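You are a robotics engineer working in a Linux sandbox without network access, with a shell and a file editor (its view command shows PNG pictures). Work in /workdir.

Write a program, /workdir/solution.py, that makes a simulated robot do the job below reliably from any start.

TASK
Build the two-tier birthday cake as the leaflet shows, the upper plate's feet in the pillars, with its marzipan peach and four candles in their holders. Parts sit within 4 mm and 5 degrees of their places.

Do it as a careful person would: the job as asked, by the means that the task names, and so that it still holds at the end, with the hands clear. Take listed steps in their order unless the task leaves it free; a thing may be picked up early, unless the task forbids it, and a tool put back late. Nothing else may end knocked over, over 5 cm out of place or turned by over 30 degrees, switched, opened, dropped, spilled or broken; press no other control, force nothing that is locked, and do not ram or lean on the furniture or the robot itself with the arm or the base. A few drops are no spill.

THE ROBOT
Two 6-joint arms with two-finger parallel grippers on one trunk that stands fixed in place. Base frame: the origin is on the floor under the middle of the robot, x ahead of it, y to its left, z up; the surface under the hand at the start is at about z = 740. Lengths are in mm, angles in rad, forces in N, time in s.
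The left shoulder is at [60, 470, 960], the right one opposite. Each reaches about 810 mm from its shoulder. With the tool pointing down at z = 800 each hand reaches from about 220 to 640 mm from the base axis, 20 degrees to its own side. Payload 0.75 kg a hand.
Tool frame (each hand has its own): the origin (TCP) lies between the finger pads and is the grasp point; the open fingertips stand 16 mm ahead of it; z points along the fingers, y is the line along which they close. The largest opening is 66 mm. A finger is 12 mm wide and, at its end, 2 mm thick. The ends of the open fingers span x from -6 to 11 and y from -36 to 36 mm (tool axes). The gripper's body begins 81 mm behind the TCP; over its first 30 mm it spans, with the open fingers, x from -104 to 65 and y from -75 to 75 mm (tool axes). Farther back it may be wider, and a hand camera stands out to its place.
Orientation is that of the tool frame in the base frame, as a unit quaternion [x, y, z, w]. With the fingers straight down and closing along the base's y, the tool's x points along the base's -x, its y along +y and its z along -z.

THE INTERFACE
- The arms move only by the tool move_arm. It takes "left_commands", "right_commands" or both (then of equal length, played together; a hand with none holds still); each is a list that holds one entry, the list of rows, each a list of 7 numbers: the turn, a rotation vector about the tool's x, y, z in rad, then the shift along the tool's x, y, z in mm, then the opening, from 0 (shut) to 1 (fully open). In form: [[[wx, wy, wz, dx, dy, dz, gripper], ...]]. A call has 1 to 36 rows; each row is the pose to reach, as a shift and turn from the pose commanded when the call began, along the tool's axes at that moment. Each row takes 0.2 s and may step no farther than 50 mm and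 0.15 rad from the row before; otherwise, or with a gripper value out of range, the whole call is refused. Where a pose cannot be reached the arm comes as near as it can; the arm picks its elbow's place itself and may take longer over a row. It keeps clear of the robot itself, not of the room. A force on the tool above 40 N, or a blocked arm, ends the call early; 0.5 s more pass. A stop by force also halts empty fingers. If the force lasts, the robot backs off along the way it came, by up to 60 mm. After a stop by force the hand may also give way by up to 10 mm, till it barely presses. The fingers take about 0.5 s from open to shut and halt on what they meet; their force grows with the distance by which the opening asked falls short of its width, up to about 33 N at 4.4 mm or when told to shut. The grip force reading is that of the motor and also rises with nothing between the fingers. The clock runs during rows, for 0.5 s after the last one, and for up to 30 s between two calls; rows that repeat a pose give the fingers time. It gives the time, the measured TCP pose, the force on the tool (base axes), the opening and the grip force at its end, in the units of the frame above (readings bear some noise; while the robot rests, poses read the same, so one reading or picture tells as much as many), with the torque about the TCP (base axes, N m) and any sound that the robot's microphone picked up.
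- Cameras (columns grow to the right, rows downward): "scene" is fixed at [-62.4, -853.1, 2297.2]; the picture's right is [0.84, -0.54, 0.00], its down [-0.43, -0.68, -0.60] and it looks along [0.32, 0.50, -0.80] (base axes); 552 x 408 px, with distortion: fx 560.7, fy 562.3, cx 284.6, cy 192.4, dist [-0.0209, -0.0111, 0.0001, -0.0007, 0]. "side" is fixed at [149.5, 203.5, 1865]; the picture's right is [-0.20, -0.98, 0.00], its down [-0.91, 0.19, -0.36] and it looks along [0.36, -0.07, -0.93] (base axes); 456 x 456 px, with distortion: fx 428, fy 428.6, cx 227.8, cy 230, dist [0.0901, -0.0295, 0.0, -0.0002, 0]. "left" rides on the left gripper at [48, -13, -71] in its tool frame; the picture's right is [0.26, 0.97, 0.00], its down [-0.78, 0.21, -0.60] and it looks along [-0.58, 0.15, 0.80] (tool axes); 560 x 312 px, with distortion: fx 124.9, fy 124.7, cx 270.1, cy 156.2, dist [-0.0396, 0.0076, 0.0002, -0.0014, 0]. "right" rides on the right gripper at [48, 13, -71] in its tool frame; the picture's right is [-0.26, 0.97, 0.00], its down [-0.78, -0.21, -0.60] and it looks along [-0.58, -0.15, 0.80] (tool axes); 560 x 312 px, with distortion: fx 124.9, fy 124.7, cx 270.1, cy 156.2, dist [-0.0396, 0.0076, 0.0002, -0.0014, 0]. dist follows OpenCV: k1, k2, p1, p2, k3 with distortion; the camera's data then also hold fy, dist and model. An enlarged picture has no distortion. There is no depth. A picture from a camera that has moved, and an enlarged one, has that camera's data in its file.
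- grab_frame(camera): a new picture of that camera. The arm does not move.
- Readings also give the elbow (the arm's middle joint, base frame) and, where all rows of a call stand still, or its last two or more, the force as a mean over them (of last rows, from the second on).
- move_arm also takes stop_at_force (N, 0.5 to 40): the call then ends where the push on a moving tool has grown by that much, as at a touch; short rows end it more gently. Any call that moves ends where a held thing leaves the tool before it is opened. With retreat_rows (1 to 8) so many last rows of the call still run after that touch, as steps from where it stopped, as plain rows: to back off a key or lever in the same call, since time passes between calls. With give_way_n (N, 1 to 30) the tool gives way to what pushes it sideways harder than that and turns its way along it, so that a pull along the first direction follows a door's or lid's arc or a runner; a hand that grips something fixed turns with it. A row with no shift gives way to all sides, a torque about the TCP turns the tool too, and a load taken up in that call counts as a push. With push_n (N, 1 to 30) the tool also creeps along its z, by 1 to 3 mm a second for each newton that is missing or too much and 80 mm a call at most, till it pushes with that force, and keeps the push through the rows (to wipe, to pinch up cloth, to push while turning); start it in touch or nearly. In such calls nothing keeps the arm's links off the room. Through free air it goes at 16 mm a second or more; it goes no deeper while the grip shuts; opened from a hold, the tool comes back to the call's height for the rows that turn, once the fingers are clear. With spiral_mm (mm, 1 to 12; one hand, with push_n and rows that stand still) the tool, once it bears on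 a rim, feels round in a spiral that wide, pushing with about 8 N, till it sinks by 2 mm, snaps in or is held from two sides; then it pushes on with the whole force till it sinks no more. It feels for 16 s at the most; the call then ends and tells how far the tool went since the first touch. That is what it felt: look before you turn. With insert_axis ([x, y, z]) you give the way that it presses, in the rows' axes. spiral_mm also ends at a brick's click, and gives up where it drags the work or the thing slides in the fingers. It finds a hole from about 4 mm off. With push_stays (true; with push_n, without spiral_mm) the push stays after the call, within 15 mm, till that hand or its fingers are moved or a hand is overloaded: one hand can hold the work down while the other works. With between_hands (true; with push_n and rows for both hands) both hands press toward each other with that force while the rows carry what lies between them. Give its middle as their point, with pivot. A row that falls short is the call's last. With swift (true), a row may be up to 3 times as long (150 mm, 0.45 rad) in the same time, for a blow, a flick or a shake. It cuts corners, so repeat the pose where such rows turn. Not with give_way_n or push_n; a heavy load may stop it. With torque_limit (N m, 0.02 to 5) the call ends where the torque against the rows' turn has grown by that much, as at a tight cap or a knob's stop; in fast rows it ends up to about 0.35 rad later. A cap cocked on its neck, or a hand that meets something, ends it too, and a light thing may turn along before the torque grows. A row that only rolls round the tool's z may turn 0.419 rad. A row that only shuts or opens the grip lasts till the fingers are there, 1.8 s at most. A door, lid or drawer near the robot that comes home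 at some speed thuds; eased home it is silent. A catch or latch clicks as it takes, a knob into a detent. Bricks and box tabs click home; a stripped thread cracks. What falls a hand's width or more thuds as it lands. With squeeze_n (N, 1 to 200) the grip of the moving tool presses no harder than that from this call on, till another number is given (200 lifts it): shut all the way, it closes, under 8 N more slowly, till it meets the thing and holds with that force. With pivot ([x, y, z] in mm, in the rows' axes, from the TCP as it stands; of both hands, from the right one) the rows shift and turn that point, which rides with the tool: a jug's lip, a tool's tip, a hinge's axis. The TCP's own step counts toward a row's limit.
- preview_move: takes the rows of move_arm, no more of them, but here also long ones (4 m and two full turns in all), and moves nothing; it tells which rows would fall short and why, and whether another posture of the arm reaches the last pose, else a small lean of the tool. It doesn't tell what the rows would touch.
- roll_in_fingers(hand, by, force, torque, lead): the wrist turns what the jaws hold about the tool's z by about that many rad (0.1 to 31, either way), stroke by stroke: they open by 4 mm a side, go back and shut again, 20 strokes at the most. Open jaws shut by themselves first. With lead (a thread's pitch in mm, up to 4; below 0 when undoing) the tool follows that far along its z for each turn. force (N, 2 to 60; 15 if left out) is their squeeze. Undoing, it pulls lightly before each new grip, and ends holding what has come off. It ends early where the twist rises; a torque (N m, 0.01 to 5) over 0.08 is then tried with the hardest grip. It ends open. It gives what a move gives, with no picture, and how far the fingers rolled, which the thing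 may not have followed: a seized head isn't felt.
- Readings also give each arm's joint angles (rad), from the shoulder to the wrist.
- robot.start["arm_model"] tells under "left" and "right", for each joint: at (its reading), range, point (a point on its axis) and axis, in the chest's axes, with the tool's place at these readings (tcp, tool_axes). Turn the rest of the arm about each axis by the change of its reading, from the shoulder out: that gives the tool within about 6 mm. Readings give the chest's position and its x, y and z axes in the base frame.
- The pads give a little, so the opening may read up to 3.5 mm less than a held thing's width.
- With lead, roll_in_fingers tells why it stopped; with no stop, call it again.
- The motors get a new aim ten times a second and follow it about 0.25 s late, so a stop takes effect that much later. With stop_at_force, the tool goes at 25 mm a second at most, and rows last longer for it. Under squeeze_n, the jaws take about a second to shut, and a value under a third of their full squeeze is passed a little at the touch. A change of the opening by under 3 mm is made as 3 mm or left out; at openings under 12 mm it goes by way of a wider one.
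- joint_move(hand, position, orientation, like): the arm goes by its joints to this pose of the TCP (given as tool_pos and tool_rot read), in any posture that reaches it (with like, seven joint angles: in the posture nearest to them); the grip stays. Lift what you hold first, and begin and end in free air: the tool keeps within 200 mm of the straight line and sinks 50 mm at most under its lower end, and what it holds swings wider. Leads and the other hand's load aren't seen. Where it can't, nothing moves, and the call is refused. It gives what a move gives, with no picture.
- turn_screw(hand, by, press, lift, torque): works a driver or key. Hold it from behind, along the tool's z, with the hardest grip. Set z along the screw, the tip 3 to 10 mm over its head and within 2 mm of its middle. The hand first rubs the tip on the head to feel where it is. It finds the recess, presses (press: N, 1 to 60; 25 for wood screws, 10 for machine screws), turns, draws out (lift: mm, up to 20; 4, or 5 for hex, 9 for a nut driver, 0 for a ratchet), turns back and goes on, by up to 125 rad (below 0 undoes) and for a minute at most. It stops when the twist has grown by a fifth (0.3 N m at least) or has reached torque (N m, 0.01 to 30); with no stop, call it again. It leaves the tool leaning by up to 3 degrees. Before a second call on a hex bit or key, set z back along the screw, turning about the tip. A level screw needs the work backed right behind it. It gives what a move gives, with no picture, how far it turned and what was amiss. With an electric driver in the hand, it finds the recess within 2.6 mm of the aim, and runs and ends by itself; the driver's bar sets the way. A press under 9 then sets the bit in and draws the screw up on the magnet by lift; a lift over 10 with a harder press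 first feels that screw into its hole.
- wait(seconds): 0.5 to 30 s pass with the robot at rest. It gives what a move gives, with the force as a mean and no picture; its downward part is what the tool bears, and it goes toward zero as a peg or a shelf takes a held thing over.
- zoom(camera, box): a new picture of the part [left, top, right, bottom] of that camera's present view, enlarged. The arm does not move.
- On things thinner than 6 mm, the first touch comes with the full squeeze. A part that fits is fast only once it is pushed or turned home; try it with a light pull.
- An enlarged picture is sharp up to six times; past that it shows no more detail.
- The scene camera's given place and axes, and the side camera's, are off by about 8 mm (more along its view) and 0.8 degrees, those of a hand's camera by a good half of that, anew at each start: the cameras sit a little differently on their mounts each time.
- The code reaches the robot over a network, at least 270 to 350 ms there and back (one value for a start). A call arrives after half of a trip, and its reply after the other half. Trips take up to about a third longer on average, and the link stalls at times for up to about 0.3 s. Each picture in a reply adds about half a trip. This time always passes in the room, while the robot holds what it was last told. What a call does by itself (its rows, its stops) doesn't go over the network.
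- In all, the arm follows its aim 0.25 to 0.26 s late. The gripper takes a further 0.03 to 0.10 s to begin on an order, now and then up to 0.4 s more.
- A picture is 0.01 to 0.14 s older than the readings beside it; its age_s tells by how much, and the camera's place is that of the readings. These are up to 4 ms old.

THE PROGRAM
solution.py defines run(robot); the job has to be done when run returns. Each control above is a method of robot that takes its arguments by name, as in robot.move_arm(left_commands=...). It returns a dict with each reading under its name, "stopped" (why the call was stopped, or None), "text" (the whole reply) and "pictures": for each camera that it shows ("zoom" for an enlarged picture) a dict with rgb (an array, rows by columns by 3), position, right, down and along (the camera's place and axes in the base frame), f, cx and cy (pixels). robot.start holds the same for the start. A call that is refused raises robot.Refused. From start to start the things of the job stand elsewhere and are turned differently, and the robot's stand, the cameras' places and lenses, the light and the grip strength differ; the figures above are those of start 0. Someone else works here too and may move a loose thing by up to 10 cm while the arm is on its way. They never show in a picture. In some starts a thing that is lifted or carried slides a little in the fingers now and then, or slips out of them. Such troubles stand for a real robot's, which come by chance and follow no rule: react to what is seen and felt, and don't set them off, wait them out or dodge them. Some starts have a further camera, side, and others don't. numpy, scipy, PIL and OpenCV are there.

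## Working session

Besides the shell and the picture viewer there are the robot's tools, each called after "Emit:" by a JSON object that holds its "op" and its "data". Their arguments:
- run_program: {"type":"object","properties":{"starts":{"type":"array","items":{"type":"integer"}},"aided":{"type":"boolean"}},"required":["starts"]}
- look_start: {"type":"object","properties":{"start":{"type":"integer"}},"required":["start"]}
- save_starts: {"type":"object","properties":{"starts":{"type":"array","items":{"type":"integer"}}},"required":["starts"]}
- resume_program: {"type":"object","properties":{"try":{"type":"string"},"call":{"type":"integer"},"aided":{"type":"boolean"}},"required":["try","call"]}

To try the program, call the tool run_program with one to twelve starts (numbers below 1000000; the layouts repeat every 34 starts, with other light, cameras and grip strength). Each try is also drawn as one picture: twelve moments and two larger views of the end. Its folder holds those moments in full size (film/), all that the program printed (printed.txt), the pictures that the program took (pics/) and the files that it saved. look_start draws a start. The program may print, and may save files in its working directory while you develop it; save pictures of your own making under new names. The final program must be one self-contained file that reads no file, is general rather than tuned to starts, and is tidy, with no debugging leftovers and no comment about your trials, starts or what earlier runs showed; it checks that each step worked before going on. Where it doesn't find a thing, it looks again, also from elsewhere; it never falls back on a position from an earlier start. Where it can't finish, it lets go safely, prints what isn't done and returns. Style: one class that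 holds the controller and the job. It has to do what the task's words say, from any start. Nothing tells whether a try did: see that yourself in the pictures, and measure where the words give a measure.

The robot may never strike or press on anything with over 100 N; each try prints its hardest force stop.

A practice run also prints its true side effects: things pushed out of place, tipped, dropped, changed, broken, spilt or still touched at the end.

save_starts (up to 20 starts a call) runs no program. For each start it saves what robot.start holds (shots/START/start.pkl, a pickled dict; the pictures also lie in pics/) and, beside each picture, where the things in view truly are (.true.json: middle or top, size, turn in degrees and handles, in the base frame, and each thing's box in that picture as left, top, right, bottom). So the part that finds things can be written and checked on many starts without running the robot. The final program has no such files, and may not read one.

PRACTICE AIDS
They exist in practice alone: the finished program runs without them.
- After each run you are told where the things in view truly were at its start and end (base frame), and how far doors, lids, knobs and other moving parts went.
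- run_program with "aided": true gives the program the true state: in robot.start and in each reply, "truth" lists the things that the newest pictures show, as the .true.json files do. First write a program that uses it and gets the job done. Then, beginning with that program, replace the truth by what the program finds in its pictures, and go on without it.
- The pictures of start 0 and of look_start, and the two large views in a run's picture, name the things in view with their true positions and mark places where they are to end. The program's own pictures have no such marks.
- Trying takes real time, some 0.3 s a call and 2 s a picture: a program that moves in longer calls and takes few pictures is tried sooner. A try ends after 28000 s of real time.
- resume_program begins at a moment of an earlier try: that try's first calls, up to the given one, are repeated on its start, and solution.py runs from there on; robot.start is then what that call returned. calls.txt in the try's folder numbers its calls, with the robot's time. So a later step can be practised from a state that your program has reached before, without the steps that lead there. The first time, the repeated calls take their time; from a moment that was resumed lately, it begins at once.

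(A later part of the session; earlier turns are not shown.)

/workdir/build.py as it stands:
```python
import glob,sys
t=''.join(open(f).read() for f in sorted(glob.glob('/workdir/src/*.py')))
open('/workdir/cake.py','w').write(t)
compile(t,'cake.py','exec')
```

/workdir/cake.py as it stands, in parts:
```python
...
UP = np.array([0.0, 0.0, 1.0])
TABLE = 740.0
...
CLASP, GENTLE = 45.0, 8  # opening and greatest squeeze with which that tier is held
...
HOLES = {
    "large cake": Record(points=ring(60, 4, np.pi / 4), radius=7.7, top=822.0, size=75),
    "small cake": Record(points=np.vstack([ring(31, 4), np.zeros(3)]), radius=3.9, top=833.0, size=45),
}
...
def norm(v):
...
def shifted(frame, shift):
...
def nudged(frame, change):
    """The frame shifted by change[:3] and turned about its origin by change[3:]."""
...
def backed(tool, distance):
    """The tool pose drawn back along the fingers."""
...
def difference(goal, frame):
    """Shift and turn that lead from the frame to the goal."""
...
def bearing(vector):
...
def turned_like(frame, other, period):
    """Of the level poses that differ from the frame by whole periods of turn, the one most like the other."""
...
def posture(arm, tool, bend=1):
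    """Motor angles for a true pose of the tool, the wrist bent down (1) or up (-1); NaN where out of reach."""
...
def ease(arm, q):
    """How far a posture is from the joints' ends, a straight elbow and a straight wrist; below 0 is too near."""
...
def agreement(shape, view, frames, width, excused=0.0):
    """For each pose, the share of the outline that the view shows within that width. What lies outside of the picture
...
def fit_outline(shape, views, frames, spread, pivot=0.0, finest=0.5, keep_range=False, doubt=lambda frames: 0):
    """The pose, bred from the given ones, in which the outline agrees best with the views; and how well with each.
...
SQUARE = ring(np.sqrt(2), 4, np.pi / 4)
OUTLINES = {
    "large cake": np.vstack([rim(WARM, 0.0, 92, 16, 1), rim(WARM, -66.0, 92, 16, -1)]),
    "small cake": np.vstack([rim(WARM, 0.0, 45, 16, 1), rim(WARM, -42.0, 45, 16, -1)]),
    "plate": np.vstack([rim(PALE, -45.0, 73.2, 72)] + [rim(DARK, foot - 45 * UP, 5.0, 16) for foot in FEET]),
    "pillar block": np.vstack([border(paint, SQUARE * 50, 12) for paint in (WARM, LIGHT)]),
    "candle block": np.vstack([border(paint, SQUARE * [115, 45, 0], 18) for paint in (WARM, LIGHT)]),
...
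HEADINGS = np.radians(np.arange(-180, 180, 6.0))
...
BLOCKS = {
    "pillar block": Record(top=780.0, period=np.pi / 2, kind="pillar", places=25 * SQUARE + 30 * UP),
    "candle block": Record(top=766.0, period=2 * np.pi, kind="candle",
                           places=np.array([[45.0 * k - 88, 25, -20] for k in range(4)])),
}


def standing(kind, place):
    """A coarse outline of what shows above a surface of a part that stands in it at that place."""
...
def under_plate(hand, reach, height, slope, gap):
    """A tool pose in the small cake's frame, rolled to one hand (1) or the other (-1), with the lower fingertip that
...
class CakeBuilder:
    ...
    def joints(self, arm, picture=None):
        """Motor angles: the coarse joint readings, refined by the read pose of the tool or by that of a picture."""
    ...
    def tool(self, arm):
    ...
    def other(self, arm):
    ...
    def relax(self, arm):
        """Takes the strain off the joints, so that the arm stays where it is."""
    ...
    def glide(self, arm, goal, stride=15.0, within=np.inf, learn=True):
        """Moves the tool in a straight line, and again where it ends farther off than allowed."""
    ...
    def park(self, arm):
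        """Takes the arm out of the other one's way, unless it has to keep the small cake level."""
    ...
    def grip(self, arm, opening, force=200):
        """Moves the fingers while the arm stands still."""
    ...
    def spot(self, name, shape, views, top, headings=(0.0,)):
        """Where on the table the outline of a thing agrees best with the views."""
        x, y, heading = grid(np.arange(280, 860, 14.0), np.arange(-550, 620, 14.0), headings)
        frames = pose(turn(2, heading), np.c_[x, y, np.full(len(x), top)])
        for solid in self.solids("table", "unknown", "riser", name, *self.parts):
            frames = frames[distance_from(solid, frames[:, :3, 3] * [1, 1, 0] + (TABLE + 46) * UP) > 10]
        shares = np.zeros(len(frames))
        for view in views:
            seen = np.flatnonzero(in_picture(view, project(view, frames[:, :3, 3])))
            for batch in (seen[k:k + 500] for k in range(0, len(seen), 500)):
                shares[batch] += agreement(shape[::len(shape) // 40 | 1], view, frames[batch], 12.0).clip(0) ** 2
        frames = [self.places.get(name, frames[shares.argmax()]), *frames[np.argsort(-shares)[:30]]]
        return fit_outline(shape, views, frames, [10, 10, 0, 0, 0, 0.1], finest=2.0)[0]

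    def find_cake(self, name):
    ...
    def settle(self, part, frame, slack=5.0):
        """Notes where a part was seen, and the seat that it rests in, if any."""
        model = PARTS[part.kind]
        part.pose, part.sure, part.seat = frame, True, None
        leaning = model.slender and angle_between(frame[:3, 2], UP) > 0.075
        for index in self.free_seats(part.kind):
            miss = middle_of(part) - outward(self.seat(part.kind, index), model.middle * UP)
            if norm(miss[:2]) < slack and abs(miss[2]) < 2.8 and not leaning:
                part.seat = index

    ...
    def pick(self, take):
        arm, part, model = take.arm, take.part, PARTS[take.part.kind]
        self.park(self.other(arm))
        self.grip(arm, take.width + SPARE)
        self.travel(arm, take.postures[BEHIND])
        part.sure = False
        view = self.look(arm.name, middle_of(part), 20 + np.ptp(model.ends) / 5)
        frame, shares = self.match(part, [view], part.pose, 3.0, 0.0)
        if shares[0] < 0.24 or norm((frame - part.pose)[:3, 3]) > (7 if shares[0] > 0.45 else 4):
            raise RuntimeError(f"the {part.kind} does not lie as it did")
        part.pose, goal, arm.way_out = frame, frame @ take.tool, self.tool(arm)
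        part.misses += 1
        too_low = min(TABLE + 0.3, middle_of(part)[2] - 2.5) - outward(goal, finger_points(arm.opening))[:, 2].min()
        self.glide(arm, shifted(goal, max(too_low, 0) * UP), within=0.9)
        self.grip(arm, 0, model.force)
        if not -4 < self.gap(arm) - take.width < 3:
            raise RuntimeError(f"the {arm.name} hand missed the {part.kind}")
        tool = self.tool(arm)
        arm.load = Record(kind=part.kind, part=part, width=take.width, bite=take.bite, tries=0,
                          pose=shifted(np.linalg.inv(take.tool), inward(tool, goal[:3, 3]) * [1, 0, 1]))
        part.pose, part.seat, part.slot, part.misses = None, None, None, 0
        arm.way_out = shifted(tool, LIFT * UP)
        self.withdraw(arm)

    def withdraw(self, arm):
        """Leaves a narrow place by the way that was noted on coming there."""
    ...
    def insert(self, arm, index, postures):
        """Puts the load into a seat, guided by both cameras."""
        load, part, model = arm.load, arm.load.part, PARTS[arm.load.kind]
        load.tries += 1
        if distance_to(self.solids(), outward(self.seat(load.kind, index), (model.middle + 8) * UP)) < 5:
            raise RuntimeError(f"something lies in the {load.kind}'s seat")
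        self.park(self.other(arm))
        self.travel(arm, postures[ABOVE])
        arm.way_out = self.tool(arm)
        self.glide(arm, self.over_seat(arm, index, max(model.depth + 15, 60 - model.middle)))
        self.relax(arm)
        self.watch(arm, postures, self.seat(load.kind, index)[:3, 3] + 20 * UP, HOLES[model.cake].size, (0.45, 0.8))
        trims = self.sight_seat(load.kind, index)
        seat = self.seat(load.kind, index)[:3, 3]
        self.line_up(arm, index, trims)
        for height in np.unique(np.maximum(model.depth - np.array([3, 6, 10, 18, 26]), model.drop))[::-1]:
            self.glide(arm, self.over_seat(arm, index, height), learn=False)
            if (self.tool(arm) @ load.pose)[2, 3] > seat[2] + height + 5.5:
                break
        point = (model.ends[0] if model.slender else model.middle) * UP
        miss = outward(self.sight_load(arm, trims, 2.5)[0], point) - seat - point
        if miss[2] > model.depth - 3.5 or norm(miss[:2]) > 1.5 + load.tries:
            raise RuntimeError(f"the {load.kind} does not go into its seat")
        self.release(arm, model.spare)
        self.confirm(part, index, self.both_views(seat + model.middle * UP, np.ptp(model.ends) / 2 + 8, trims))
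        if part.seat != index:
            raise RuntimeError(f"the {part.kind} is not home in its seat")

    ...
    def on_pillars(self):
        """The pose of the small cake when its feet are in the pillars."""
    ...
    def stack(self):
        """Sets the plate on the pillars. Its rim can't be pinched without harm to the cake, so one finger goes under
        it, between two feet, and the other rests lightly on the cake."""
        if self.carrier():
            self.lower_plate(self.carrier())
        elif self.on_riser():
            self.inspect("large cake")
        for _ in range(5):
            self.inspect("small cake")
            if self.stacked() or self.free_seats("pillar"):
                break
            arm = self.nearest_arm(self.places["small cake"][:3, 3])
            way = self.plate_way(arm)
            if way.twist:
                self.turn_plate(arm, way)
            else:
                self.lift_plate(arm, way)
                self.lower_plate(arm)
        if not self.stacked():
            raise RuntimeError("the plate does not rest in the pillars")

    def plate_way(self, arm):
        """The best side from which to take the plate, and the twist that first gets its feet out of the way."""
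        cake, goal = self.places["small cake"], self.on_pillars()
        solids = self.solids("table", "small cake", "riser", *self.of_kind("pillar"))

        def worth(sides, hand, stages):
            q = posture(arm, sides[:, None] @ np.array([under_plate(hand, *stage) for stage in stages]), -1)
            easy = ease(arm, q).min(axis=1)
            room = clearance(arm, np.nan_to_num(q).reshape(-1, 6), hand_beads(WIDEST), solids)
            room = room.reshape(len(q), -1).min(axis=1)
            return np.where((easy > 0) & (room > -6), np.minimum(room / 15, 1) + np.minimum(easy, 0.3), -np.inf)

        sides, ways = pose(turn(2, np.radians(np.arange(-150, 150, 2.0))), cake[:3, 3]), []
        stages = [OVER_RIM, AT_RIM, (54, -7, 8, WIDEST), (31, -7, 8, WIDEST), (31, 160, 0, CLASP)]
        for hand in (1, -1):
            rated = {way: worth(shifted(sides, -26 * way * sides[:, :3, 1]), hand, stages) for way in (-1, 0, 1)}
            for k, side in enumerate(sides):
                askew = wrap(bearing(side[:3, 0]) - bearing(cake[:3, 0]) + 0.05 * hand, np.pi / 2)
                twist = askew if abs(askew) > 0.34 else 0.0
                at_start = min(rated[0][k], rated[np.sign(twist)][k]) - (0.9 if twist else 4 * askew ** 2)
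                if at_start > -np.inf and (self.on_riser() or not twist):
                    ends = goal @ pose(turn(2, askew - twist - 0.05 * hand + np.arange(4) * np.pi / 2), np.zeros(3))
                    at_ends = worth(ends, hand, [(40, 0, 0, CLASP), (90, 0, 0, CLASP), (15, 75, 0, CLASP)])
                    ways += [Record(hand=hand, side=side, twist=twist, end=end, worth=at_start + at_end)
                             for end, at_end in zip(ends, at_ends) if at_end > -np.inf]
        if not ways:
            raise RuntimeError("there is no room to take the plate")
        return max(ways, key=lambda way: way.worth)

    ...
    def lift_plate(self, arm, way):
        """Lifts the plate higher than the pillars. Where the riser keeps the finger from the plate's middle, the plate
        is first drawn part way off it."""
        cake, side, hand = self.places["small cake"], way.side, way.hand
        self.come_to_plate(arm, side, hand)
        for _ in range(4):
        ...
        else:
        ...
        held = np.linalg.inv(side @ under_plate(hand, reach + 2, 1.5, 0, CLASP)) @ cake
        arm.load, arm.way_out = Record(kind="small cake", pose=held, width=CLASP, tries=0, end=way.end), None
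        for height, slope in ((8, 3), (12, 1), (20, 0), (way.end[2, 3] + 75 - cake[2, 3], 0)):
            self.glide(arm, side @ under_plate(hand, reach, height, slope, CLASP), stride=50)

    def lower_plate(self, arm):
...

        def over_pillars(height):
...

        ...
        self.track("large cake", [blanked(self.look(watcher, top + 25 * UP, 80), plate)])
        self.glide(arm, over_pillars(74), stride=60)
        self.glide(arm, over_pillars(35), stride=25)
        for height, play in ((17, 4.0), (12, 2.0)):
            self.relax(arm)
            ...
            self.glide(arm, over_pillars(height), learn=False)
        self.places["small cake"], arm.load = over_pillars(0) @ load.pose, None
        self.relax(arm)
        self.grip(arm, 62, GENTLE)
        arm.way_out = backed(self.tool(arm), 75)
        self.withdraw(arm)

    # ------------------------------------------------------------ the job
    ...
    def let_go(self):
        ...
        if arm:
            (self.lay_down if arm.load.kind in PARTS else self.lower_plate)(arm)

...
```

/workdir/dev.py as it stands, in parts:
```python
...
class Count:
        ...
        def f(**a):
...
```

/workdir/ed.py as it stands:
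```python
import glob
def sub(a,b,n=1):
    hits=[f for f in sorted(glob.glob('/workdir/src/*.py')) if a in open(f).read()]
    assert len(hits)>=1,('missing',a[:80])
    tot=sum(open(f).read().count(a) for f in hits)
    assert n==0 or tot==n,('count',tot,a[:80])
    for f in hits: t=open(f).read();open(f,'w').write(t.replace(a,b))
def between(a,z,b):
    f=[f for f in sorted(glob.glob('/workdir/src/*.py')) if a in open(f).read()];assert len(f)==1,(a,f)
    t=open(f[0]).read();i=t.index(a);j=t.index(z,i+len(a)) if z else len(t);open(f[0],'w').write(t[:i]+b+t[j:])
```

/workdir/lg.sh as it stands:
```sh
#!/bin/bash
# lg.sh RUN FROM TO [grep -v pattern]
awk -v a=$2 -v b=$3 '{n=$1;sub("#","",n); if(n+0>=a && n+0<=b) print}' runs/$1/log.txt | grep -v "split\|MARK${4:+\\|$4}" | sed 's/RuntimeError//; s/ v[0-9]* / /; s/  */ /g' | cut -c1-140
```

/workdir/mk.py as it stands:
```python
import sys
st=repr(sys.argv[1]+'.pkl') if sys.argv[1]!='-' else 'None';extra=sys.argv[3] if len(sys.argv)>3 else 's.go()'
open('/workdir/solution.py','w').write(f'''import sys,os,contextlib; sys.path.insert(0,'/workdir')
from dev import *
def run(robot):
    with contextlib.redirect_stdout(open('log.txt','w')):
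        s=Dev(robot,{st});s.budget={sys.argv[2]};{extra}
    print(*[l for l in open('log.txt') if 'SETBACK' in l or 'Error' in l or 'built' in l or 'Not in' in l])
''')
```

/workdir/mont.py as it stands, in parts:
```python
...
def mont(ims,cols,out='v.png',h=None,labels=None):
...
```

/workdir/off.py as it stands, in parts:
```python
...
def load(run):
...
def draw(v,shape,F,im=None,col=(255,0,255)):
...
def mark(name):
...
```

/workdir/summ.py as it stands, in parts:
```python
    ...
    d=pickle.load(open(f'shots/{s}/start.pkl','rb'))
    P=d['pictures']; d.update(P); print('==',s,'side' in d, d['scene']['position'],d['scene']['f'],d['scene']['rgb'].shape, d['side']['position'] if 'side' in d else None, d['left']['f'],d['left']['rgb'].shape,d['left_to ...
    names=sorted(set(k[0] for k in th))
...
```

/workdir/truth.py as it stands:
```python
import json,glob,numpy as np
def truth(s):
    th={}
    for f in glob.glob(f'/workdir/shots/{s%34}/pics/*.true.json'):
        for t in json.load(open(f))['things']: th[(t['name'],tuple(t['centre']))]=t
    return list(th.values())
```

```bash
cd /workdir && cat > t2.py <<'E'
from off import *
for r,m in (('60',574),('56',556)):
    s=mark(f'045_start{r}/m{m}');arm=s.L;load=arm.load
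    goal=shifted(turned_like(s.on_pillars(),load.end,np.pi/2),74*UP)@np.linalg.inv(load.pose);st=s.tool(arm);ch=difference(goal,st)
    print(r,arm.command,s.joints(arm),ch,st[:3,2],goal[:3,2]);P=posture(arm,np.array([nudged(st,ch*k/4) for k in range(5)]),np.sign(arm.command[4]));print(P,ease(arm,P))
print(arm.lowest,arm.highest)
E
python3 t2.py; grep -h "PLATE" runs/04[45]_*/log.txt | cut -c1-70
```

```text
60 [ 0.22  0.19  2.45  0.29 -1.13 -1.66] [ 0.22  0.23  2.45  0.3  -1.12 -1.66] [  69.22 -407.56    0.44    0.     -0.      1.43] [ 1.  0. -0.] [0.13 0.99 0.  ]
[[ 0.22  0.23  2.45  0.3  -1.12 -1.66]
 [ 0.68  0.43  2.05  1.19 -1.25 -2.15]
 [ 0.86  0.81  1.29  1.63 -1.58 -2.59]
 [ 0.92   nan   nan   nan   nan   nan]
 [ 0.92   nan   nan   nan   nan   nan]] [ 0.59  0.51  0.18 -1.   -1.  ]
56 [ 0.75  0.33  2.18  1.62 -1.65 -2.22] [ 0.75  0.37  2.18  1.63 -1.64 -2.22] [ 109.15 -372.35   -0.72   -0.      0.      0.4 ] [0.56 0.83 0.01] [0.19 0.98 0.  ]
[[ 0.75  0.37  2.18  1.63 -1.64 -2.22]
 [ 0.86  0.6   1.72  1.75 -1.81 -2.42]
 [ 0.91  0.91  1.1   1.74 -2.02 -2.7 ]
 [ 0.95   nan   nan   nan   nan   nan]
 [ 0.98   nan   nan   nan   nan   nan]] [ 0.12 -0.05 -0.25 -1.   -1.  ]
[-3.05 -1.82  0.03 -3.05 -1.83 -3.05] [3.05 1.22 3.11 3.05 2.2  3.05]
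#478 v97 PLATE 1 head 8->-3 twist 0 worth 2.30 [592.53 474.01 832.42]
#707 v128 PLATE 1 head -8->-7 twist 0 worth 2.23 [601.62 424.73 832.51
#497 v102 PLATE 1 head 12->-2 twist 0 worth 2.34 [559.7  452.05 832.81
#509 v101 PLATE 1 head -12->-6 twist 0 worth 2.23 [530.6  445.08 832.3
#520 v102 PLATE 1 head -2->-6 twist 0 worth 2.21 [632.54 397.27 832.42
#501 v98 PLATE 1 head 0->-5 twist 0 worth 2.27 [555.98 412.95 832.35]
#518 v101 PLATE -1 head 22->6 twist 0 worth 2.23 [520.66 528.47 833.46
#809 v178 PLATE 1 head 24->-10 twist 0 worth 2.28 [512.51 449.22 832.9
#496 v98 PLATE 1 head 56->-9 twist 0 worth 2.14 [450.17 451.86 832.21]
#684 v145 PLATE 1 head -4->-7 twist 0 worth 2.19 [632.58 397.21 832.65
#488 v96 PLATE 1 head 0->-6 twist 0 worth 2.24 [554.77 413.2  833.25]
#505 v100 PLATE 1 head -8->-5 twist 0 worth 2.33 [620.39 353.7  832.94
```

```bash
cd /workdir && cat > e1.py <<'E'
from ed import *
sub('''        arm.load, arm.way_out = Record(kind="small cake", pose=held, width=CLASP, tries=0, end=way.end), None
''','''        arm.load = Record(kind="small cake", pose=held, width=CLASP, tries=0, end=way.end @ np.linalg.inv(side) @ cake)
        arm.way_out = None
''')
E
python3 e1.py; python3 build.py; cat > t2.py <<'E'
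from sim import *
ims=[];lab=[]
for r,n,upto,m in(('59','candle block',42,172),('50','pillar block',40,162),('50','pillar block',80,321)):
    s=load('045_start'+r);b=BLOCKS[n];shape=np.vstack([OUTLINES[n]]+[standing(b.kind,p) for p in b.places]);F=s.places[n]
    V=[v for v in s.views[:upto] if v.tag=='sweep'][-8:];mm=mark(f'045_start{r}/m{m}')
    G=mm.spot(n,shape,V,b.top,HEADINGS[::2]);print(r,F[:3,3],np.degrees(bearing(F[:3,0])),'guess',G[:3,3],np.degrees(bearing(G[:3,0])))
    for X in (F,G): print('  ',np.array([agreement(shape[::len(shape)//40|1],v,X[None],12.)[0] for v in V]),np.array([agreement(shape,v,X[None],2.)[0] for v in V]))
    v=max(V,key=lambda v:agreement(shape,v,G[None],2.)[0]);ims.append(draw(v,shape,G));v=s.views[upto-1];ims.append(draw(v,shape,G))
mont(ims[::2]+ims[1::2],3,h=260)
E
python3 t2.py
```

```text
59 [ 535.89 -251.84  766.  ] -90.09960754429017 guess [ 536.99 -250.97  766.  ] -90.42169182539143
   [0.   0.   0.   0.   0.29 0.35 0.33 0.2 ] [0.   0.   0.   0.   0.24 0.28 0.37 0.12]
   [0.   0.   0.   0.   0.28 0.34 0.3  0.19] [0.   0.   0.   0.   0.27 0.28 0.35 0.12]
50 [392.03 278.15 780.  ] -84.00764428125308 guess [ 533.42 -263.5   780.  ] -155.54626307797454
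   [0.56 0.   0.   0.21 0.   0.   0.   0.  ] [0.4  0.   0.   0.29 0.   0.   0.   0.  ]
   [0.   0.   0.   0.   0.43 0.24 0.2  0.28] [0.   0.   0.   0.   0.2  0.12 0.14 0.14]
50 [392.03 278.15 780.  ] -84.00764428125308 guess [ 489.6  -151.35  780.  ] 107.61983240109906
   [0.62 0.02 0.   0.22 0.   0.   0.   0.  ] [0.43 0.01 0.   0.31 0.   0.   0.   0.  ]
   [0.   0.   0.   0.   0.42 0.   0.34 0.32] [0.   0.   0.   0.   0.27 0.   0.23 0.17]
```

View /workdir/v.png

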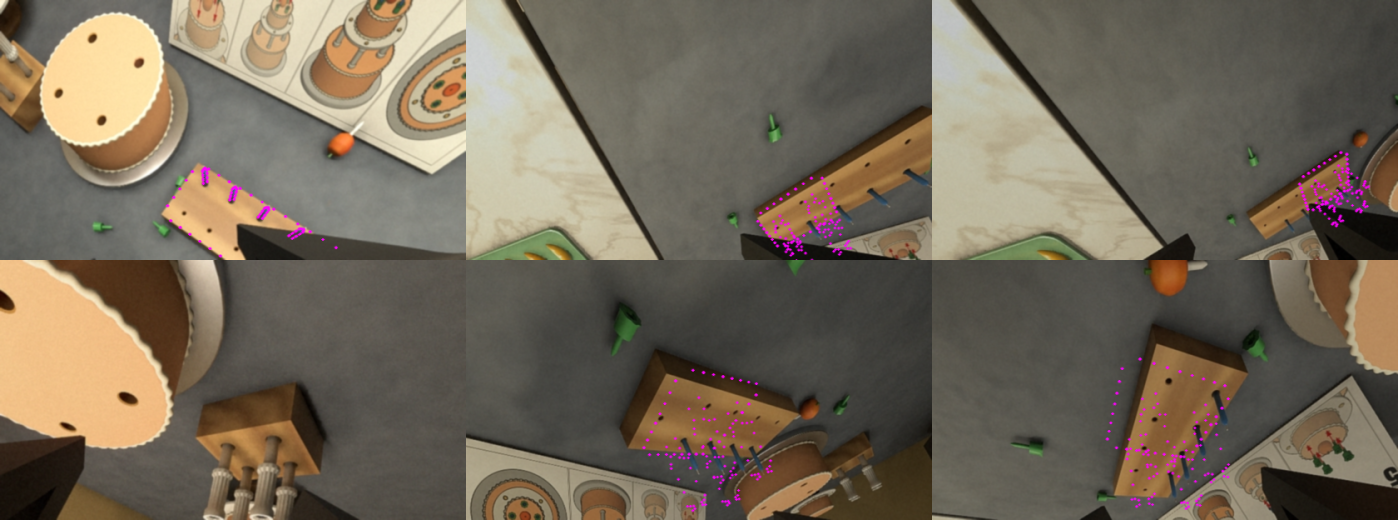

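```bash
cd /workdir && cat > e1.py <<'E'
from ed import *
sub('''        frames = [self.places.get(name, frames[shares.argmax()]), *frames[np.argsort(-shares)[:30]]]
        return fit_outline(shape, views, frames, [10, 10, 0, 0, 0, 0.1], finest=2.0)[0]
''','''        frames, broods = frames[np.argsort(-shares)], [self.places[name]] if name in self.places else []
        for _ in range(3):
            near = norm((frames - frames[0])[:, :3, 3]) < 160
            frames, broods = frames[~near], broods + [frames[near][:30]]
        fits = [fit_outline(shape, views, brood, [10, 10, 0, 0, 0, 0.1], finest=2.0) for brood in broods]
        return max(fits, key=lambda fit: sum(agreement(shape, view, fit[0][None], 2.0)[0] ** 5 for view in views))[0]
''')
sub('''    "pillar block": Record(top=780.0, period=np.pi / 2, kind="pillar", places=25 * SQUARE + 30 * UP),
''','')
sub('''for k in range(4)])),
}''','''for k in range(4)])),
    "pillar block": Record(top=780.0, period=np.pi / 2, kind="pillar", places=25 * SQUARE + 30 * UP),
}''')
E
python3 e1.py; python3 build.py; cat > t2.py <<'E'
from sim import *
import cake
_m=max
def mx(*a,**k):
    if 'key' in k and isinstance(a[0],list) and isinstance(a[0][0],tuple): global sc;sc=np.sort([abs(k['key'](f))**.2 for f in a[0]])[::-1][:2]
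    return _m(*a,**k)
cake.max=mx
for r in sys.argv[1:]:
    s=load(r[5:]);T=dict(s.places);ms=sorted(int(f.split('/m')[-1][:-4]) for f in glob.glob(r+'/m*.pkl'))
    out=r[5:];V=[v for v in s.views if v.tag=='sweep'][:8]
    for p in s.parts: p.pose=None
    s.places={n:T[n] for n in('table','stand')};T['small cake']=T['riser']
    v=[v for v in s.views if v.camera=='scene'][0]
    for n in HOLES:
        G=s.spot(n,OUTLINES[n],[v],HOLES[n].top);out+=f' {norm((G-T[n])[:2,3]):.0f}{sc}';s.places[n]=T[n]
    s.places['room']=T['room']
    G=s.spot('leaflet',OUTLINES['leaflet'],V,TABLE,np.linspace(-.6,.6,13));out+=f' {norm((G-T["leaflet"])[:2,3]):.0f}{sc}';s.places['leaflet']=G
    for n,b in BLOCKS.items():
        shape=np.vstack([OUTLINES[n]]+[standing(b.kind,p) for p in b.places])
        G=s.spot(n,shape,V,b.top,HEADINGS[::2]);out+=f' {norm((G-T[n])[:2,3]):.0f}{sc}';s.places[n]=G
    print(out.replace('0.','.').replace('_start','/'),flush=True)
E
export OMP_NUM_THREADS=1 OPENBLAS_NUM_THREADS=1; python3 t2.py runs/045_* runs/043_* > p1.txt 2>&1 & python3 t2.py runs/044_* runs/041_* > p2.txt 2>&1; wait; cat p1.txt p2.txt;  for r in 59 64; do grep -A14 "SHOVE" runs/045_start$r/log.txt | grep -v "MARK\|split\|  at " | sed 's/ v[0-9]* / /; s/  */ /g' | cut -c1-120 | head -9; done; ./lg.sh 045_start64 1235 1345 "  at \|confirm [hp]"
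```

```text
045/46 14[.2 .2] 18[.26 .21] 0[.38 .31] 0[.68 .23] 1[.7  .25]
045/50 3[.28 .13] 5[.62 .27] 2[.35 .16] 1[.7  .18] 1[.42 .22]
045/56 12[.31 .12] 18[.34 .23] 0[.31 .31] 1[.7  .19] 0[.64 .27]
045/59 12[.38 .37] 17[.32 .29] 2[.33 .22] 1[.39 .22] 1[.66 .26]
045/60 99[.26 .17] 735[.22 .2 ] 0[.32 .13] 1[.53 .17] 0[.62 .32]
045/64 7[.26 .11] 13[.63 .24] 1[.32 .19] 1[.61 .61] 3[.75 .25]
043/54 16[.21 .14] 14[.38 .28] 0[.35 .35] 0[.54 .13] 1[.65 .32]
043/58 9[.24 .13] 11[.53 .23] 0[.37 .37] 1[.53 .19] 0[.71 .27]
043/62 18[.24 .16] 35[.4  .26] 0[.29 .18] 1[.52 .24] 1[.69 .26]
043/63 19[.21 .14] 27[.26 .25] 0[.37 .23] 1[.59 .2 ] 0[.65 .25]
044/43 3[.45 .13] 14[.26 .23] 0[.4 .3] 1[.66 .66] 0[.73 .25]
044/47 16[.31 .13] 13[.42 .21] 0[.41 .15] 1[.45 .34] 1[.72 .28]
044/49 6[.23 .16] 102[.31 .27] 0[.38 .11] 0[.51 .18] 1[.6  .24]
044/55 15[.34 .13] 19[.59 .22] 2[.36 .13] 1[.52 .17] 1[.57 .29]
044/59 11[.37 .37] 16[.33 .29] 0[.32 .22] 0[.53 .23] 0[.58 .25]
044/60 99[.26 .17] 735[.23 .2 ] 0[.32 .17] 0[.54 .22] 0[.62 .32]
041/35 10[.26 .16] 17[.36 .19] 1[.38 .38] 1[.59 .59] 2[.61 .32]
041/38 18[.21 .15] 21[.47 .27] 0[.34 .23] 1[.56 .17] 1[.63 .17]
041/44 2[.44 .16] 9[.49 .24] 0[.32 .32] 0[.51 .14] 1[.6  .28]
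041/52 29[.32 .14] 34[.24 .22] 0[.3 .2] 1[.46 .22] 1[.53 .28]
#1139 SHOVE holder [549.9, -125.7, 747.9] t90.6@10
#1172 pushed to [ 489.25 -109.32 747.9 ]
#1179 f66 study holder [492.7, -113.9, 744.6] t114.6@72 [0.18 0.13] d [ 3.5 -4.6 -3.3]
#1179 f67 study holder [495.6, -123.6, 747.5] t89.6@52 [0.58 0.22] d [ 0. -0. -0.]
#1185 f68 study holder [493.8, -110.5, 744.7] t70.4@78 [0.12 0.05 0.2 ] d [ 4.5 -1.2 -3.2]
#1185 f69 study holder [495.4, -123.5, 747.3] t90.2@53 [0.57 0.22 0.28] d [ 0. -0. -0.]
#1189 f70 study holder [495.3, -123.6, 746.8] t90.7@53 [0.55 0.2 0.29 0.58] d [ 6.1 -14.3 -1.1]
#1189 f71 study holder [495.3, -123.6, 746.8] t90.7@53 [0.55 0.2 0.29 0.58] d [-0. -0. 0.]
#1189 PICK holder right [495.3, -123.6, 746.8] t90.7@53 worth 0.41 w31.0 slope 76 inpart -0 head -40 camup False
#610 SHOVE peach [632.0, -58.9, 752.5] t71.1@7
#640 pushed to [ 638.6 -112.56 752.51]
#647 f46 study peach [639.0, -112.0, 751.7] t70.3@-63 [0.22 0.22] d [ 0.4 0.6 -0.8]
#647 f47 study peach [637.6, -86.4, 753.2] t109.5@-7 [0.7 0.56] d [0. 0. 0.]
#647 PICK peach right [637.6, -86.4, 753.2] t109.5@-7 worth 0.38 w26.0 slope 47 inpart -30 head 59 camup False
#652 f48 pick peach [637.4, -86.4, 752.8] t109.5@-7 [0.62] d [-0.3 -0.1 -0.4]
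#667 gap 24.5 3.0
#678 release [296.4, 1.2, 751.2] t83.1@138
#698 f49 study peach [292.7, 12.9, 751.2] t71.6@134 [0.69 0.77] d [ 5.4 3.3 -1.5]
#1245 seat slid [ 0.3 -1.5] trims [-0. 0. -0.] [0.2 0. 0.3] [0.43 0.42]
#1250 f85 sight_load candle [527.8, -6.5, 987.6] t1.1@5 [0.46 0.48] d [-0.8 -0.2 0.5]
#1260 f86 sight_load candle [528.5, -6.8, 965.6] t0.5@132 [0.48 0.49] d [-0. 0.1 0.9]
#1260 release [528.6, -7.3, 924.1] t0.4@87
#1267 f87 confirm candle [527.7, -5.8, 959.1] t0.4@-154 [0.68 0.87] d [-1. 1.1 -2.9]
#1278 f88 study candle [528.6, -7.6, 961.2] t8.2@112 [0.29 0.68] d [ 0.9 -1.7 2.1]
#1278 f89 study candle [527.4, -5.4, 961.8] t3.9@-30 [0.34 0.6 ] d [-0.1 -0.1 0. ]
#1281 f90 study candle [528.0, -7.1, 960.9] t6.5@91 [0.31 0.65 0.56] d [ 0.2 -1.3 1.9]
#1281 f91 study candle [528.0, -4.8, 940.0] t178.0@76 [0.25 0.51 0.52] d [ 0. 0. -0.1]
#1281 SETBACK ('the candle is not home in its seat') ['fill', 'insert']
#1297 track small cake [ 0.32 0.35 -0.23 -0.36] [0.56 0.5 ]
#1297 f92 confirm candle [560.2, 23.8, 961.1] t0.0@0 [0.56 0.61] d [ 0. -0.2 -0.6]
#1297 f97 confirm candle [528.2, -6.4, 961.3] t0.0@0 [0.63 0.69] d [-0.7 0.2 -0.4]
#1297 PICK candle right [526.0, -247.3, 786.0] t0.0@0 worth 4.49 w6.0 slope 25 inpart 25 head -23 camup False
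#1309 f98 pick candle [525.8, -247.7, 786.4] t0.0@-0 [0.82] d [-0.2 -0.4 0.4]
#1318 gap 4.5 23.5
#1318 INSERT candle 1 head 18 [529.57 55.4 921.7 ] [ 1. 0.82 0.96 -1.1 0.69 1.31]
#1331 seat slid [-1.1 0.6] trims [-0. 0.3 -0.3] [-0.2 -0.1 -0.3] [0.45 0.39]
#1335 f99 sight_load candle [529.3, 56.5, 988.8] t3.6@12 [0.41 0.5 ] d [ 0.8 -0.2 0.3]
#1340 f100 sight_load candle [528.2, 56.3, 984.5] t0.6@164 [0.38 0.5 ] d [-0.3 0. -0.5]
```

```bash
cd /workdir && cat > e1.py <<'E'
from ed import *
sub('''        fits = [fit_outline(shape, views, brood, [10, 10, 0, 0, 0, 0.1], finest=2.0) for brood in broods]
        return max(fits, key=lambda fit: sum(agreement(shape, view, fit[0][None], 2.0)[0] ** 5 for view in views))[0]
''','''        fits = np.array([fit_outline(shape, views, brood, [10, 10, 0, 0, 0, 0.1], finest=2.0)[0] for brood in broods])
        shares = np.mean([[agreement(shape, view, fits, width) for view in views] for width in (2.0, 7.0)], axis=0)
        return fits[np.sum(shares ** 5, axis=0).argmax()]
''')
sub("abs(miss[2]) < 2.8 and not leaning","-4 < miss[2] < 2.8 and not leaning")
sub('''        arm.load = Record(kind="small cake", pose=held, width=CLASP, tries=0, end=way.end @ np.linalg.inv(side) @ cake)
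        arm.way_out = None
        for height, slope in ((8, 3), (12, 1), (20, 0), (way.end[2, 3] + 75 - cake[2, 3], 0)):
            self.glide(arm, side @ under_plate(hand, reach, height, slope, CLASP), stride=50)
''','''        stages = (-2, 5), (8, 3), (12, 1), (20, 0), (way.end[2, 3] + 75 - cake[2, 3], 0)
        trail = [side @ under_plate(hand, reach, height, slope, CLASP) for height, slope in stages]
        arm.load, arm.way_out = Record(kind="small cake", pose=held, width=CLASP, tries=0, trail=trail,
                                       end=way.end @ np.linalg.inv(side) @ cake), None
        for tool in trail[1:]:
            self.glide(arm, tool, stride=50)

    def return_plate(self, arm):
        """Takes the plate back the way it came."""
        self.park(self.other(arm))
        for tool in reversed(arm.load.trail):
            self.glide(arm, tool, stride=50, learn=False)
        self.leave_plate(arm)

    def leave_plate(self, arm):
        arm.load = None
        self.relax(arm)
        self.grip(arm, 62, GENTLE)
        arm.way_out = backed(self.tool(arm), 75)
        self.withdraw(arm)
''')
sub('''        self.places["small cake"], arm.load = over_pillars(0) @ load.pose, None
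        self.relax(arm)
        self.grip(arm, 62, GENTLE)
        arm.way_out = backed(self.tool(arm), 75)
        self.withdraw(arm)
''','''        self.places["small cake"] = over_pillars(0) @ load.pose
        self.leave_plate(arm)
''')
sub('''        tool = self.tool(arm)
        tools = [backed(over''','''        load.tries += 1
        tool = self.tool(arm)
        tools = [backed(over''')
sub('''        self.glide(arm, over_pillars(74), stride=60)
''','''        self.glide(arm, over_pillars(74), stride=60)
        arm.way_out = self.tool(arm)
''')
sub("else self.lower_plate)(arm)","else self.return_plate)(arm)")
E
python3 e1.py; python3 build.py; awk 'length>120' cake.py; cat >> dev.py <<'E'
import inspect as _i,textwrap as _t
def variant(name,a,b):
    src=_t.dedent(_i.getsource(getattr(CakeBuilder,name)));assert a in src;g=dict(vars(cake));exec(src.replace(a,b),g);return g[name]
def once(name,f):
    old=getattr(CakeBuilder,name)
    def w(*a,**k): setattr(CakeBuilder,name,old);return f(*a,**k)
    setattr(CakeBuilder,name,w)
def drills(s):
    k=int(round(s.reading['left_tool_pos'][0]*10))%3;print('DRILL',k)
    if k==0: once('plate_way',variant('plate_way','(0.9 if twist','(-0.9 if twist'))
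    if k==1: once('lower_plate',variant('lower_plate','    for height, play in','    load.tries=3;raise RuntimeError("drill")\n    for height, play in'))
E
python3 -c "
from dev import *
variant('lower_plate','    for height, play in','    load.tries=3;raise RuntimeError()\n    for height, play in');variant('plate_way','(0.9 if twist','(-0.9 if twist')
print([int(round(pickle.load(open(f'shots/{k%34}/start.pkl','rb'))['left_tool_pos'][0]*10))%3 for k in (50,46,56,60,65,61)])"; python3 mk.py - 6 "drills(s);s.go()"
```

```text
[1, 2, 2, 0, 0, 1]
```

Emit:
{"op": "run_program", "data": {"starts": [50,46,56,60,65,61]}}

```text
start 50: the program ran to its end; ended at 1872 s after 1407 calls; force stops 0; side effects: none; picture: runs/046_start50/film.png
truly, at the start (base frame, mm): cake pillar middle [362.0, 299.0, 803.0], turned -84.0 degrees; cake pillar middle [367.0, 250.0, 803.0], turned -84.0 degrees; cake pillar middle [411.0, 305.0, 803.0], turned -84.0 degrees; cake pillar middle [416.0, 255.0, 803.0], turned -84.0 degrees; small cake middle [511.0, 448.0, 804.0], turned -56.0 degrees; candle holder middle [527.0, -360.0, 748.0], turned -78.0 degrees; candle holder middle [396.0, -292.0, 748.0], turned 102.0 degrees; candle holder middle [535.0, -63.0, 748.0], turned -91.0 degrees; candle holder middle [382.0, -3.0, 748.0], turned 146.0 degrees; marzipan peach middle [437.0, -65.0, 749.0], turned -171.0 degrees; pillar block middle [389.0, 277.0, 760.0], turned -84.0 degrees; large cake middle [529.0, 80.0, 781.0], turned -90.0 degrees; candle block middle [524.0, -201.0, 753.0], turned -71.0 degrees
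truly, at the end (base frame, mm): cake pillar middle [486.0, 123.0, 815.0], turned 113.0 degrees; cake pillar middle [571.0, 38.0, 815.0], turned 151.0 degrees; cake pillar middle [486.0, 37.0, 815.0], turned 110.0 degrees; cake pillar middle [572.0, 123.0, 815.0], turned -81.0 degrees; small cake middle [529.0, 80.0, 891.0], turned -91.0 degrees; candle holder middle [529.0, 49.0, 917.0], turned -175.0 degrees; birthday candle middle [560.0, 79.0, 952.0], turned -44.0 degrees; candle holder middle [530.0, 110.0, 917.0], turned -5.0 degrees; birthday candle middle [529.0, 49.0, 952.0], turned -56.0 degrees; candle holder middle [499.0, 80.0, 917.0], turned 34.0 degrees; birthday candle middle [530.0, 110.0, 952.0], turned -34.0 degrees; candle holder middle [560.0, 79.0, 917.0], turned 23.0 degrees; birthday candle middle [499.0, 80.0, 952.0], turned -52.0 degrees; marzipan peach middle [530.0, 79.0, 923.0], turned 5.0 degrees; pillar block middle [387.0, 278.0, 760.0], turned -85.0 degrees; wooden riser middle [512.0, 447.0, 763.0], turned -56.0 degrees
The cake is built.

start 46: the program ran to its end; ended at 1655 s after 1318 calls; force stops 0; side effects: none; picture: runs/046_start46/film.png
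truly, at the start (base frame, mm): cake pillar middle [420.0, 392.0, 803.0], turned -91.0 degrees; cake pillar middle [419.0, 342.0, 803.0], turned -91.0 degrees; cake pillar middle [470.0, 391.0, 803.0], turned -91.0 degrees; cake pillar middle [469.0, 341.0, 803.0], turned -91.0 degrees; small cake middle [519.0, 535.0, 804.0], turned -74.0 degrees; candle holder middle [365.0, 242.0, 748.0], turned 18.0 degrees; birthday candle middle [525.0, -24.0, 776.0], turned -87.0 degrees; candle holder middle [380.0, 194.0, 748.0], turned -73.0 degrees; birthday candle middle [528.0, -69.0, 776.0], turned -87.0 degrees; candle holder middle [362.0, -78.0, 748.0], turned -140.0 degrees; birthday candle middle [530.0, -114.0, 776.0], turned -87.0 degrees; candle holder middle [597.0, -49.0, 748.0], turned -41.0 degrees; birthday candle middle [532.0, -159.0, 776.0], turned -87.0 degrees; marzipan peach middle [535.0, -256.0, 749.0], turned -100.0 degrees; candle block middle [505.0, -113.0, 753.0], turned -87.0 degrees; pillar block middle [444.0, 367.0, 760.0], turned -91.0 degrees
truly, at the end (base frame, mm): cake pillar middle [571.0, 138.0, 815.0], turned -85.0 degrees; cake pillar middle [486.0, 222.0, 815.0], turned -84.0 degrees; cake pillar middle [571.0, 223.0, 815.0], turned -116.0 degrees; cake pillar middle [486.0, 138.0, 815.0], turned -113.0 degrees; small cake middle [528.0, 180.0, 891.0], turned 1.0 degrees; candle holder middle [528.0, 212.0, 917.0], turned -40.0 degrees; birthday candle middle [560.0, 180.0, 952.0], turned -161.0 degrees; candle holder middle [560.0, 181.0, 917.0], turned 12.0 degrees; birthday candle middle [527.0, 211.0, 952.0], turned -161.0 degrees; candle holder middle [529.0, 150.0, 917.0], turned 104.0 degrees; birthday candle middle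 [497.0, 180.0, 952.0], turned -30.0 degrees; candle holder middle [497.0, 180.0, 917.0], turned -169.0 degrees; birthday candle middle [529.0, 150.0, 952.0], turned -54.0 degrees; marzipan peach middle [528.0, 180.0, 923.0], turned -75.0 degrees; pillar block middle [445.0, 367.0, 760.0], turned -91.0 degrees; wooden riser middle [520.0, 535.0, 763.0], turned -74.0 degrees
#1051 v162 SETBACK RuntimeError('the candle does not go into its seat') ['fill', 'insert']
 The cake is built.

start 56: the program ran to its end; ended at 1906 s after 1451 calls; force stops 0; side effects: none; picture: runs/046_start56/film.png
truly, at the start (base frame, mm): cake pillar middle [514.0, 303.0, 803.0], turned -94.0 degrees; cake pillar middle [511.0, 253.0, 803.0], turned -94.0 degrees; cake pillar middle [564.0, 300.0, 803.0], turned -94.0 degrees; cake pillar middle [561.0, 250.0, 803.0], turned -94.0 degrees; small cake middle [438.0, 464.0, 804.0], turned -115.0 degrees; candle holder middle [362.0, -165.0, 748.0], turned 95.0 degrees; birthday candle middle [492.0, -127.0, 776.0], turned -87.0 degrees; candle holder middle [600.0, -218.0, 748.0], turned -26.0 degrees; birthday candle middle [494.0, -172.0, 776.0], turned -87.0 degrees; candle holder middle [616.0, -85.0, 748.0], turned -19.0 degrees; birthday candle middle [497.0, -217.0, 776.0], turned -87.0 degrees; candle holder middle [380.0, -48.0, 748.0], turned 69.0 degrees; birthday candle middle [499.0, -262.0, 776.0], turned -87.0 degrees; marzipan peach middle [533.0, -265.0, 749.0], turned -134.0 degrees; candle block middle [471.0, -216.0, 753.0], turned -87.0 degrees; large cake middle [529.0, 80.0, 781.0], turned -90.0 degrees
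truly, at the end (base frame, mm): cake pillar middle [571.0, 37.0, 815.0], turned -71.0 degrees; cake pillar middle [571.0, 122.0, 815.0], turned -80.0 degrees; cake pillar middle [487.0, 122.0, 815.0], turned 11.0 degrees; cake pillar middle [486.0, 38.0, 815.0], turned 169.0 degrees; small cake middle [529.0, 80.0, 891.0], turned 179.0 degrees; candle holder middle [529.0, 111.0, 917.0], turned 57.0 degrees; birthday candle middle [560.0, 79.0, 952.0], turned -11.0 degrees; candle holder middle [529.0, 49.0, 917.0], turned 172.0 degrees; birthday candle middle [528.0, 49.0, 952.0], turned -61.0 degrees; candle holder middle [498.0, 81.0, 917.0], turned 118.0 degrees; birthday candle middle [530.0, 111.0, 952.0], turned -40.0 degrees; candle holder middle [560.0, 79.0, 917.0], turned 35.0 degrees; birthday candle middle [498.0, 81.0, 952.0], turned -161.0 degrees; marzipan peach middle [529.0, 80.0, 923.0], turned 148.0 degrees; wooden riser middle [438.0, 465.0, 763.0], turned -115.0 degrees; candle block middle [467.0, -216.0, 753.0], turned -88.0 degrees
#341 v71 SETBACK RuntimeError('the pillar does not go into its seat') ['fill', 'insert']
 #534 v103 SETBACK RuntimeError('the pillar does not go into its seat') ['fill', 'insert']
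 The cake is built.

start 60: the program ran to its end; ended at 1724 s after 1327 calls; force stops 0; side effects: none; picture: runs/046_start60/film.png
truly, at the start (base frame, mm): cake pillar middle [460.0, 241.0, 803.0], turned -59.0 degrees; cake pillar middle [485.0, 198.0, 803.0], turned -59.0 degrees; cake pillar middle [503.0, 266.0, 803.0], turned -59.0 degrees; cake pillar middle [528.0, 223.0, 803.0], turned -59.0 degrees; small cake middle [561.0, 407.0, 804.0], turned -84.0 degrees; candle holder middle [602.0, -194.0, 748.0], turned -3.0 degrees; birthday candle middle [543.0, -130.0, 776.0], turned -90.0 degrees; candle holder middle [571.0, -283.0, 748.0], turned 1.0 degrees; birthday candle middle [543.0, -175.0, 776.0], turned -90.0 degrees; candle holder middle [415.0, -282.0, 748.0], turned 90.0 degrees; birthday candle middle [542.0, -220.0, 776.0], turned -90.0 degrees; candle holder middle [661.0, -293.0, 748.0], turned 52.0 degrees; birthday candle middle [542.0, -265.0, 776.0], turned -90.0 degrees; marzipan peach middle [413.0, -136.0, 749.0], turned -55.0 degrees; pillar block middle [494.0, 232.0, 760.0], turned -59.0 degrees; large cake middle [579.0, 30.0, 781.0], turned -90.0 degrees
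truly, at the end (base frame, mm): cake pillar middle [621.0, 73.0, 815.0], turned -21.0 degrees; cake pillar middle [537.0, -12.0, 815.0], turned -64.0 degrees; cake pillar middle [622.0, -13.0, 815.0], turned -43.0 degrees; cake pillar middle [537.0, 72.0, 815.0], turned -76.0 degrees; small cake middle [579.0, 30.0, 891.0], turned -89.0 degrees; candle holder middle [580.0, -2.0, 917.0], turned 159.0 degrees; birthday candle middle [610.0, 30.0, 952.0], turned -67.0 degrees; candle holder middle [549.0, 29.0, 917.0], turned 112.0 degrees; birthday candle middle [580.0, -2.0, 952.0], turned -72.0 degrees; candle holder middle [610.0, 30.0, 917.0], turned 43.0 degrees; birthday candle middle [579.0, 61.0, 952.0], turned -40.0 degrees; candle holder middle [579.0, 61.0, 917.0], turned 1.0 degrees; birthday candle middle [549.0, 28.0, 952.0], turned -61.0 degrees; marzipan peach middle [579.0, 29.0, 923.0], turned 170.0 degrees; wooden riser middle [562.0, 407.0, 763.0], turned -84.0 degrees; pillar block middle [493.0, 232.0, 760.0], turned -60.0 degrees
The cake is built.

start 65: the program ran to its end; ended at 2037 s after 1517 calls; force stops 0; side effects: none; picture: runs/046_start65/film.png
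truly, at the start (base frame, mm): cake pillar middle [513.0, 357.0, 803.0], turned -70.0 degrees; cake pillar middle [530.0, 310.0, 803.0], turned -70.0 degrees; cake pillar middle [560.0, 374.0, 803.0], turned -70.0 degrees; cake pillar middle [577.0, 328.0, 803.0], turned -70.0 degrees; small cake middle [581.0, 515.0, 804.0], turned -94.0 degrees; candle holder middle [597.0, -32.0, 748.0], turned -94.0 degrees; candle holder middle [392.0, 125.0, 748.0], turned -17.0 degrees; birthday candle middle [489.0, -126.0, 776.0], turned -98.0 degrees; candle holder middle [562.0, -38.0, 748.0], turned -17.0 degrees; birthday candle middle [483.0, -170.0, 776.0], turned -98.0 degrees; candle holder middle [417.0, -45.0, 748.0], turned -152.0 degrees; birthday candle middle [477.0, -215.0, 776.0], turned -98.0 degrees; marzipan peach middle [661.0, -175.0, 761.0], turned -3.0 degrees; peach wedge middle [473.0, -655.0, 751.0], turned 0.0 degrees; peach wedge middle [473.0, -710.0, 751.0], turned 4.0 degrees; peach wedge middle [473.0, -765.0, 751.0], turned -6.0 degrees
truly, at the end (base frame, mm): cake pillar middle [572.0, 87.0, 815.0], turned 0.0 degrees; cake pillar middle [572.0, 172.0, 815.0], turned -8.0 degrees; cake pillar middle [487.0, 172.0, 815.0], turned -6.0 degrees; cake pillar middle [487.0, 87.0, 815.0], turned 177.0 degrees; small cake middle [530.0, 129.0, 891.0], turned -90.0 degrees; candle holder middle [498.0, 129.0, 917.0], turned 162.0 degrees; birthday candle middle [560.0, 129.0, 951.0], turned -156.0 degrees; candle holder middle [560.0, 130.0, 917.0], turned -29.0 degrees; birthday candle middle [529.0, 98.0, 951.0], turned -66.0 degrees; candle holder middle [530.0, 160.0, 917.0], turned 13.0 degrees; birthday candle middle [529.0, 160.0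, 951.0], turned 170.0 degrees; candle holder middle [529.0, 98.0, 917.0], turned -178.0 degrees; birthday candle middle [498.0, 130.0, 951.0], turned -65.0 degrees; marzipan peach middle [529.0, 129.0, 923.0], turned -71.0 degrees; pillar block middle [546.0, 342.0, 760.0], turned -70.0 degrees; candle block middle [459.0, -166.0, 753.0], turned -97.0 degrees
#1308 v189 SETBACK RuntimeError('the candle does not go into its seat') ['fill', 'insert']
 #1362 v197 SETBACK RuntimeError('the candle does not go into its seat') ['fill', 'insert']
 The cake is built.

start 61: the program ran to its end; ended at 1153 s after 894 calls; force stops 1, the hardest at 40 N; side effects: pc base is still touched; picture: runs/046_start61/film.png
truly, at the start (base frame, mm): cake pillar middle [406.0, 277.0, 803.0], turned -109.0 degrees; cake pillar middle [390.0, 230.0, 803.0], turned -109.0 degrees; cake pillar middle [453.0, 261.0, 803.0], turned -109.0 degrees; cake pillar middle [437.0, 213.0, 803.0], turned -109.0 degrees; small cake middle [618.0, 416.0, 804.0], turned -96.0 degrees; candle holder middle [389.0, -102.0, 748.0], turned -60.0 degrees; candle holder middle [560.0, -296.0, 748.0], turned 35.0 degrees; birthday candle middle [509.0, -208.0, 776.0], turned -90.0 degrees; candle holder middle [436.0, -302.0, 763.0], turned -5.0 degrees; birthday candle middle [509.0, -253.0, 776.0], turned -90.0 degrees; candle holder middle [403.0, -268.0, 748.0], turned -8.0 degrees; birthday candle middle [509.0, -298.0, 776.0], turned -90.0 degrees; marzipan peach middle [599.0, -319.0, 749.0], turned 130.0 degrees; pillar block middle [421.0, 245.0, 760.0], turned -109.0 degrees; large cake middle [529.0, 30.0, 781.0], turned -90.0 degrees; candle block middle [484.0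, -250.0, 753.0], turned -90.0 degrees
truly, at the end (base frame, mm): cake pillar middle [505.0, 37.0, 811.0], turned 124.0 degrees; cake pillar middle [591.0, -47.0, 811.0], turned 135.0 degrees; cake pillar middle [506.0, -47.0, 811.0], turned 105.0 degrees; cake pillar middle [590.0, 38.0, 811.0], turned -177.0 degrees; small cake middle [871.0, 218.0, 768.0], turned 100.0 degrees; candle holder middle [389.0, -102.0, 748.0], turned -60.0 degrees; candle holder middle [560.0, -296.0, 748.0], turned 35.0 degrees; birthday candle middle [509.0, -208.0, 776.0], turned -90.0 degrees; candle holder middle [436.0, -302.0, 763.0], turned -5.0 degrees; birthday candle middle [509.0, -253.0, 776.0], turned -90.0 degrees; candle holder middle [403.0, -268.0, 748.0], turned -8.0 degrees; birthday candle middle [509.0, -298.0, 776.0], turned -90.0 degrees; marzipan peach middle [599.0, -319.0, 749.0], turned 130.0 degrees; large cake middle [548.0, -5.0, 776.0], turned -90.0 degrees; pillar block middle [433.0, 239.0, 760.0], turned -108.0 degrees; candle block middle [484.0, -250.0, 753.0], turned -90.0 degrees
#568 v101 SETBACK RuntimeError('drill') ['stack', 'lower_plate']
 #651 v111 SETBACK RuntimeError('the small cake is not where it was') ['stack', 'inspect', 'track']
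 #693 v121 SETBACK RuntimeError('the small cake is not where it was') ['stack', 'inspect', 'track']
 #733 v131 SETBACK RuntimeError('the small cake is not where it was') ['stack', 'inspect', 'track']
 #839 v144 SETBACK RuntimeError('stopped (left hand): the force on the tool passed its limit at 40 N (the readings are from after the stop); the commanded pose is now th ['stack', 'lower_plate', 'glide', 'check_move']
 #894 v152 SETBACK RuntimeError('the left arm cannot follow the line') ['stack', 'lower_plate', 'glide']
```

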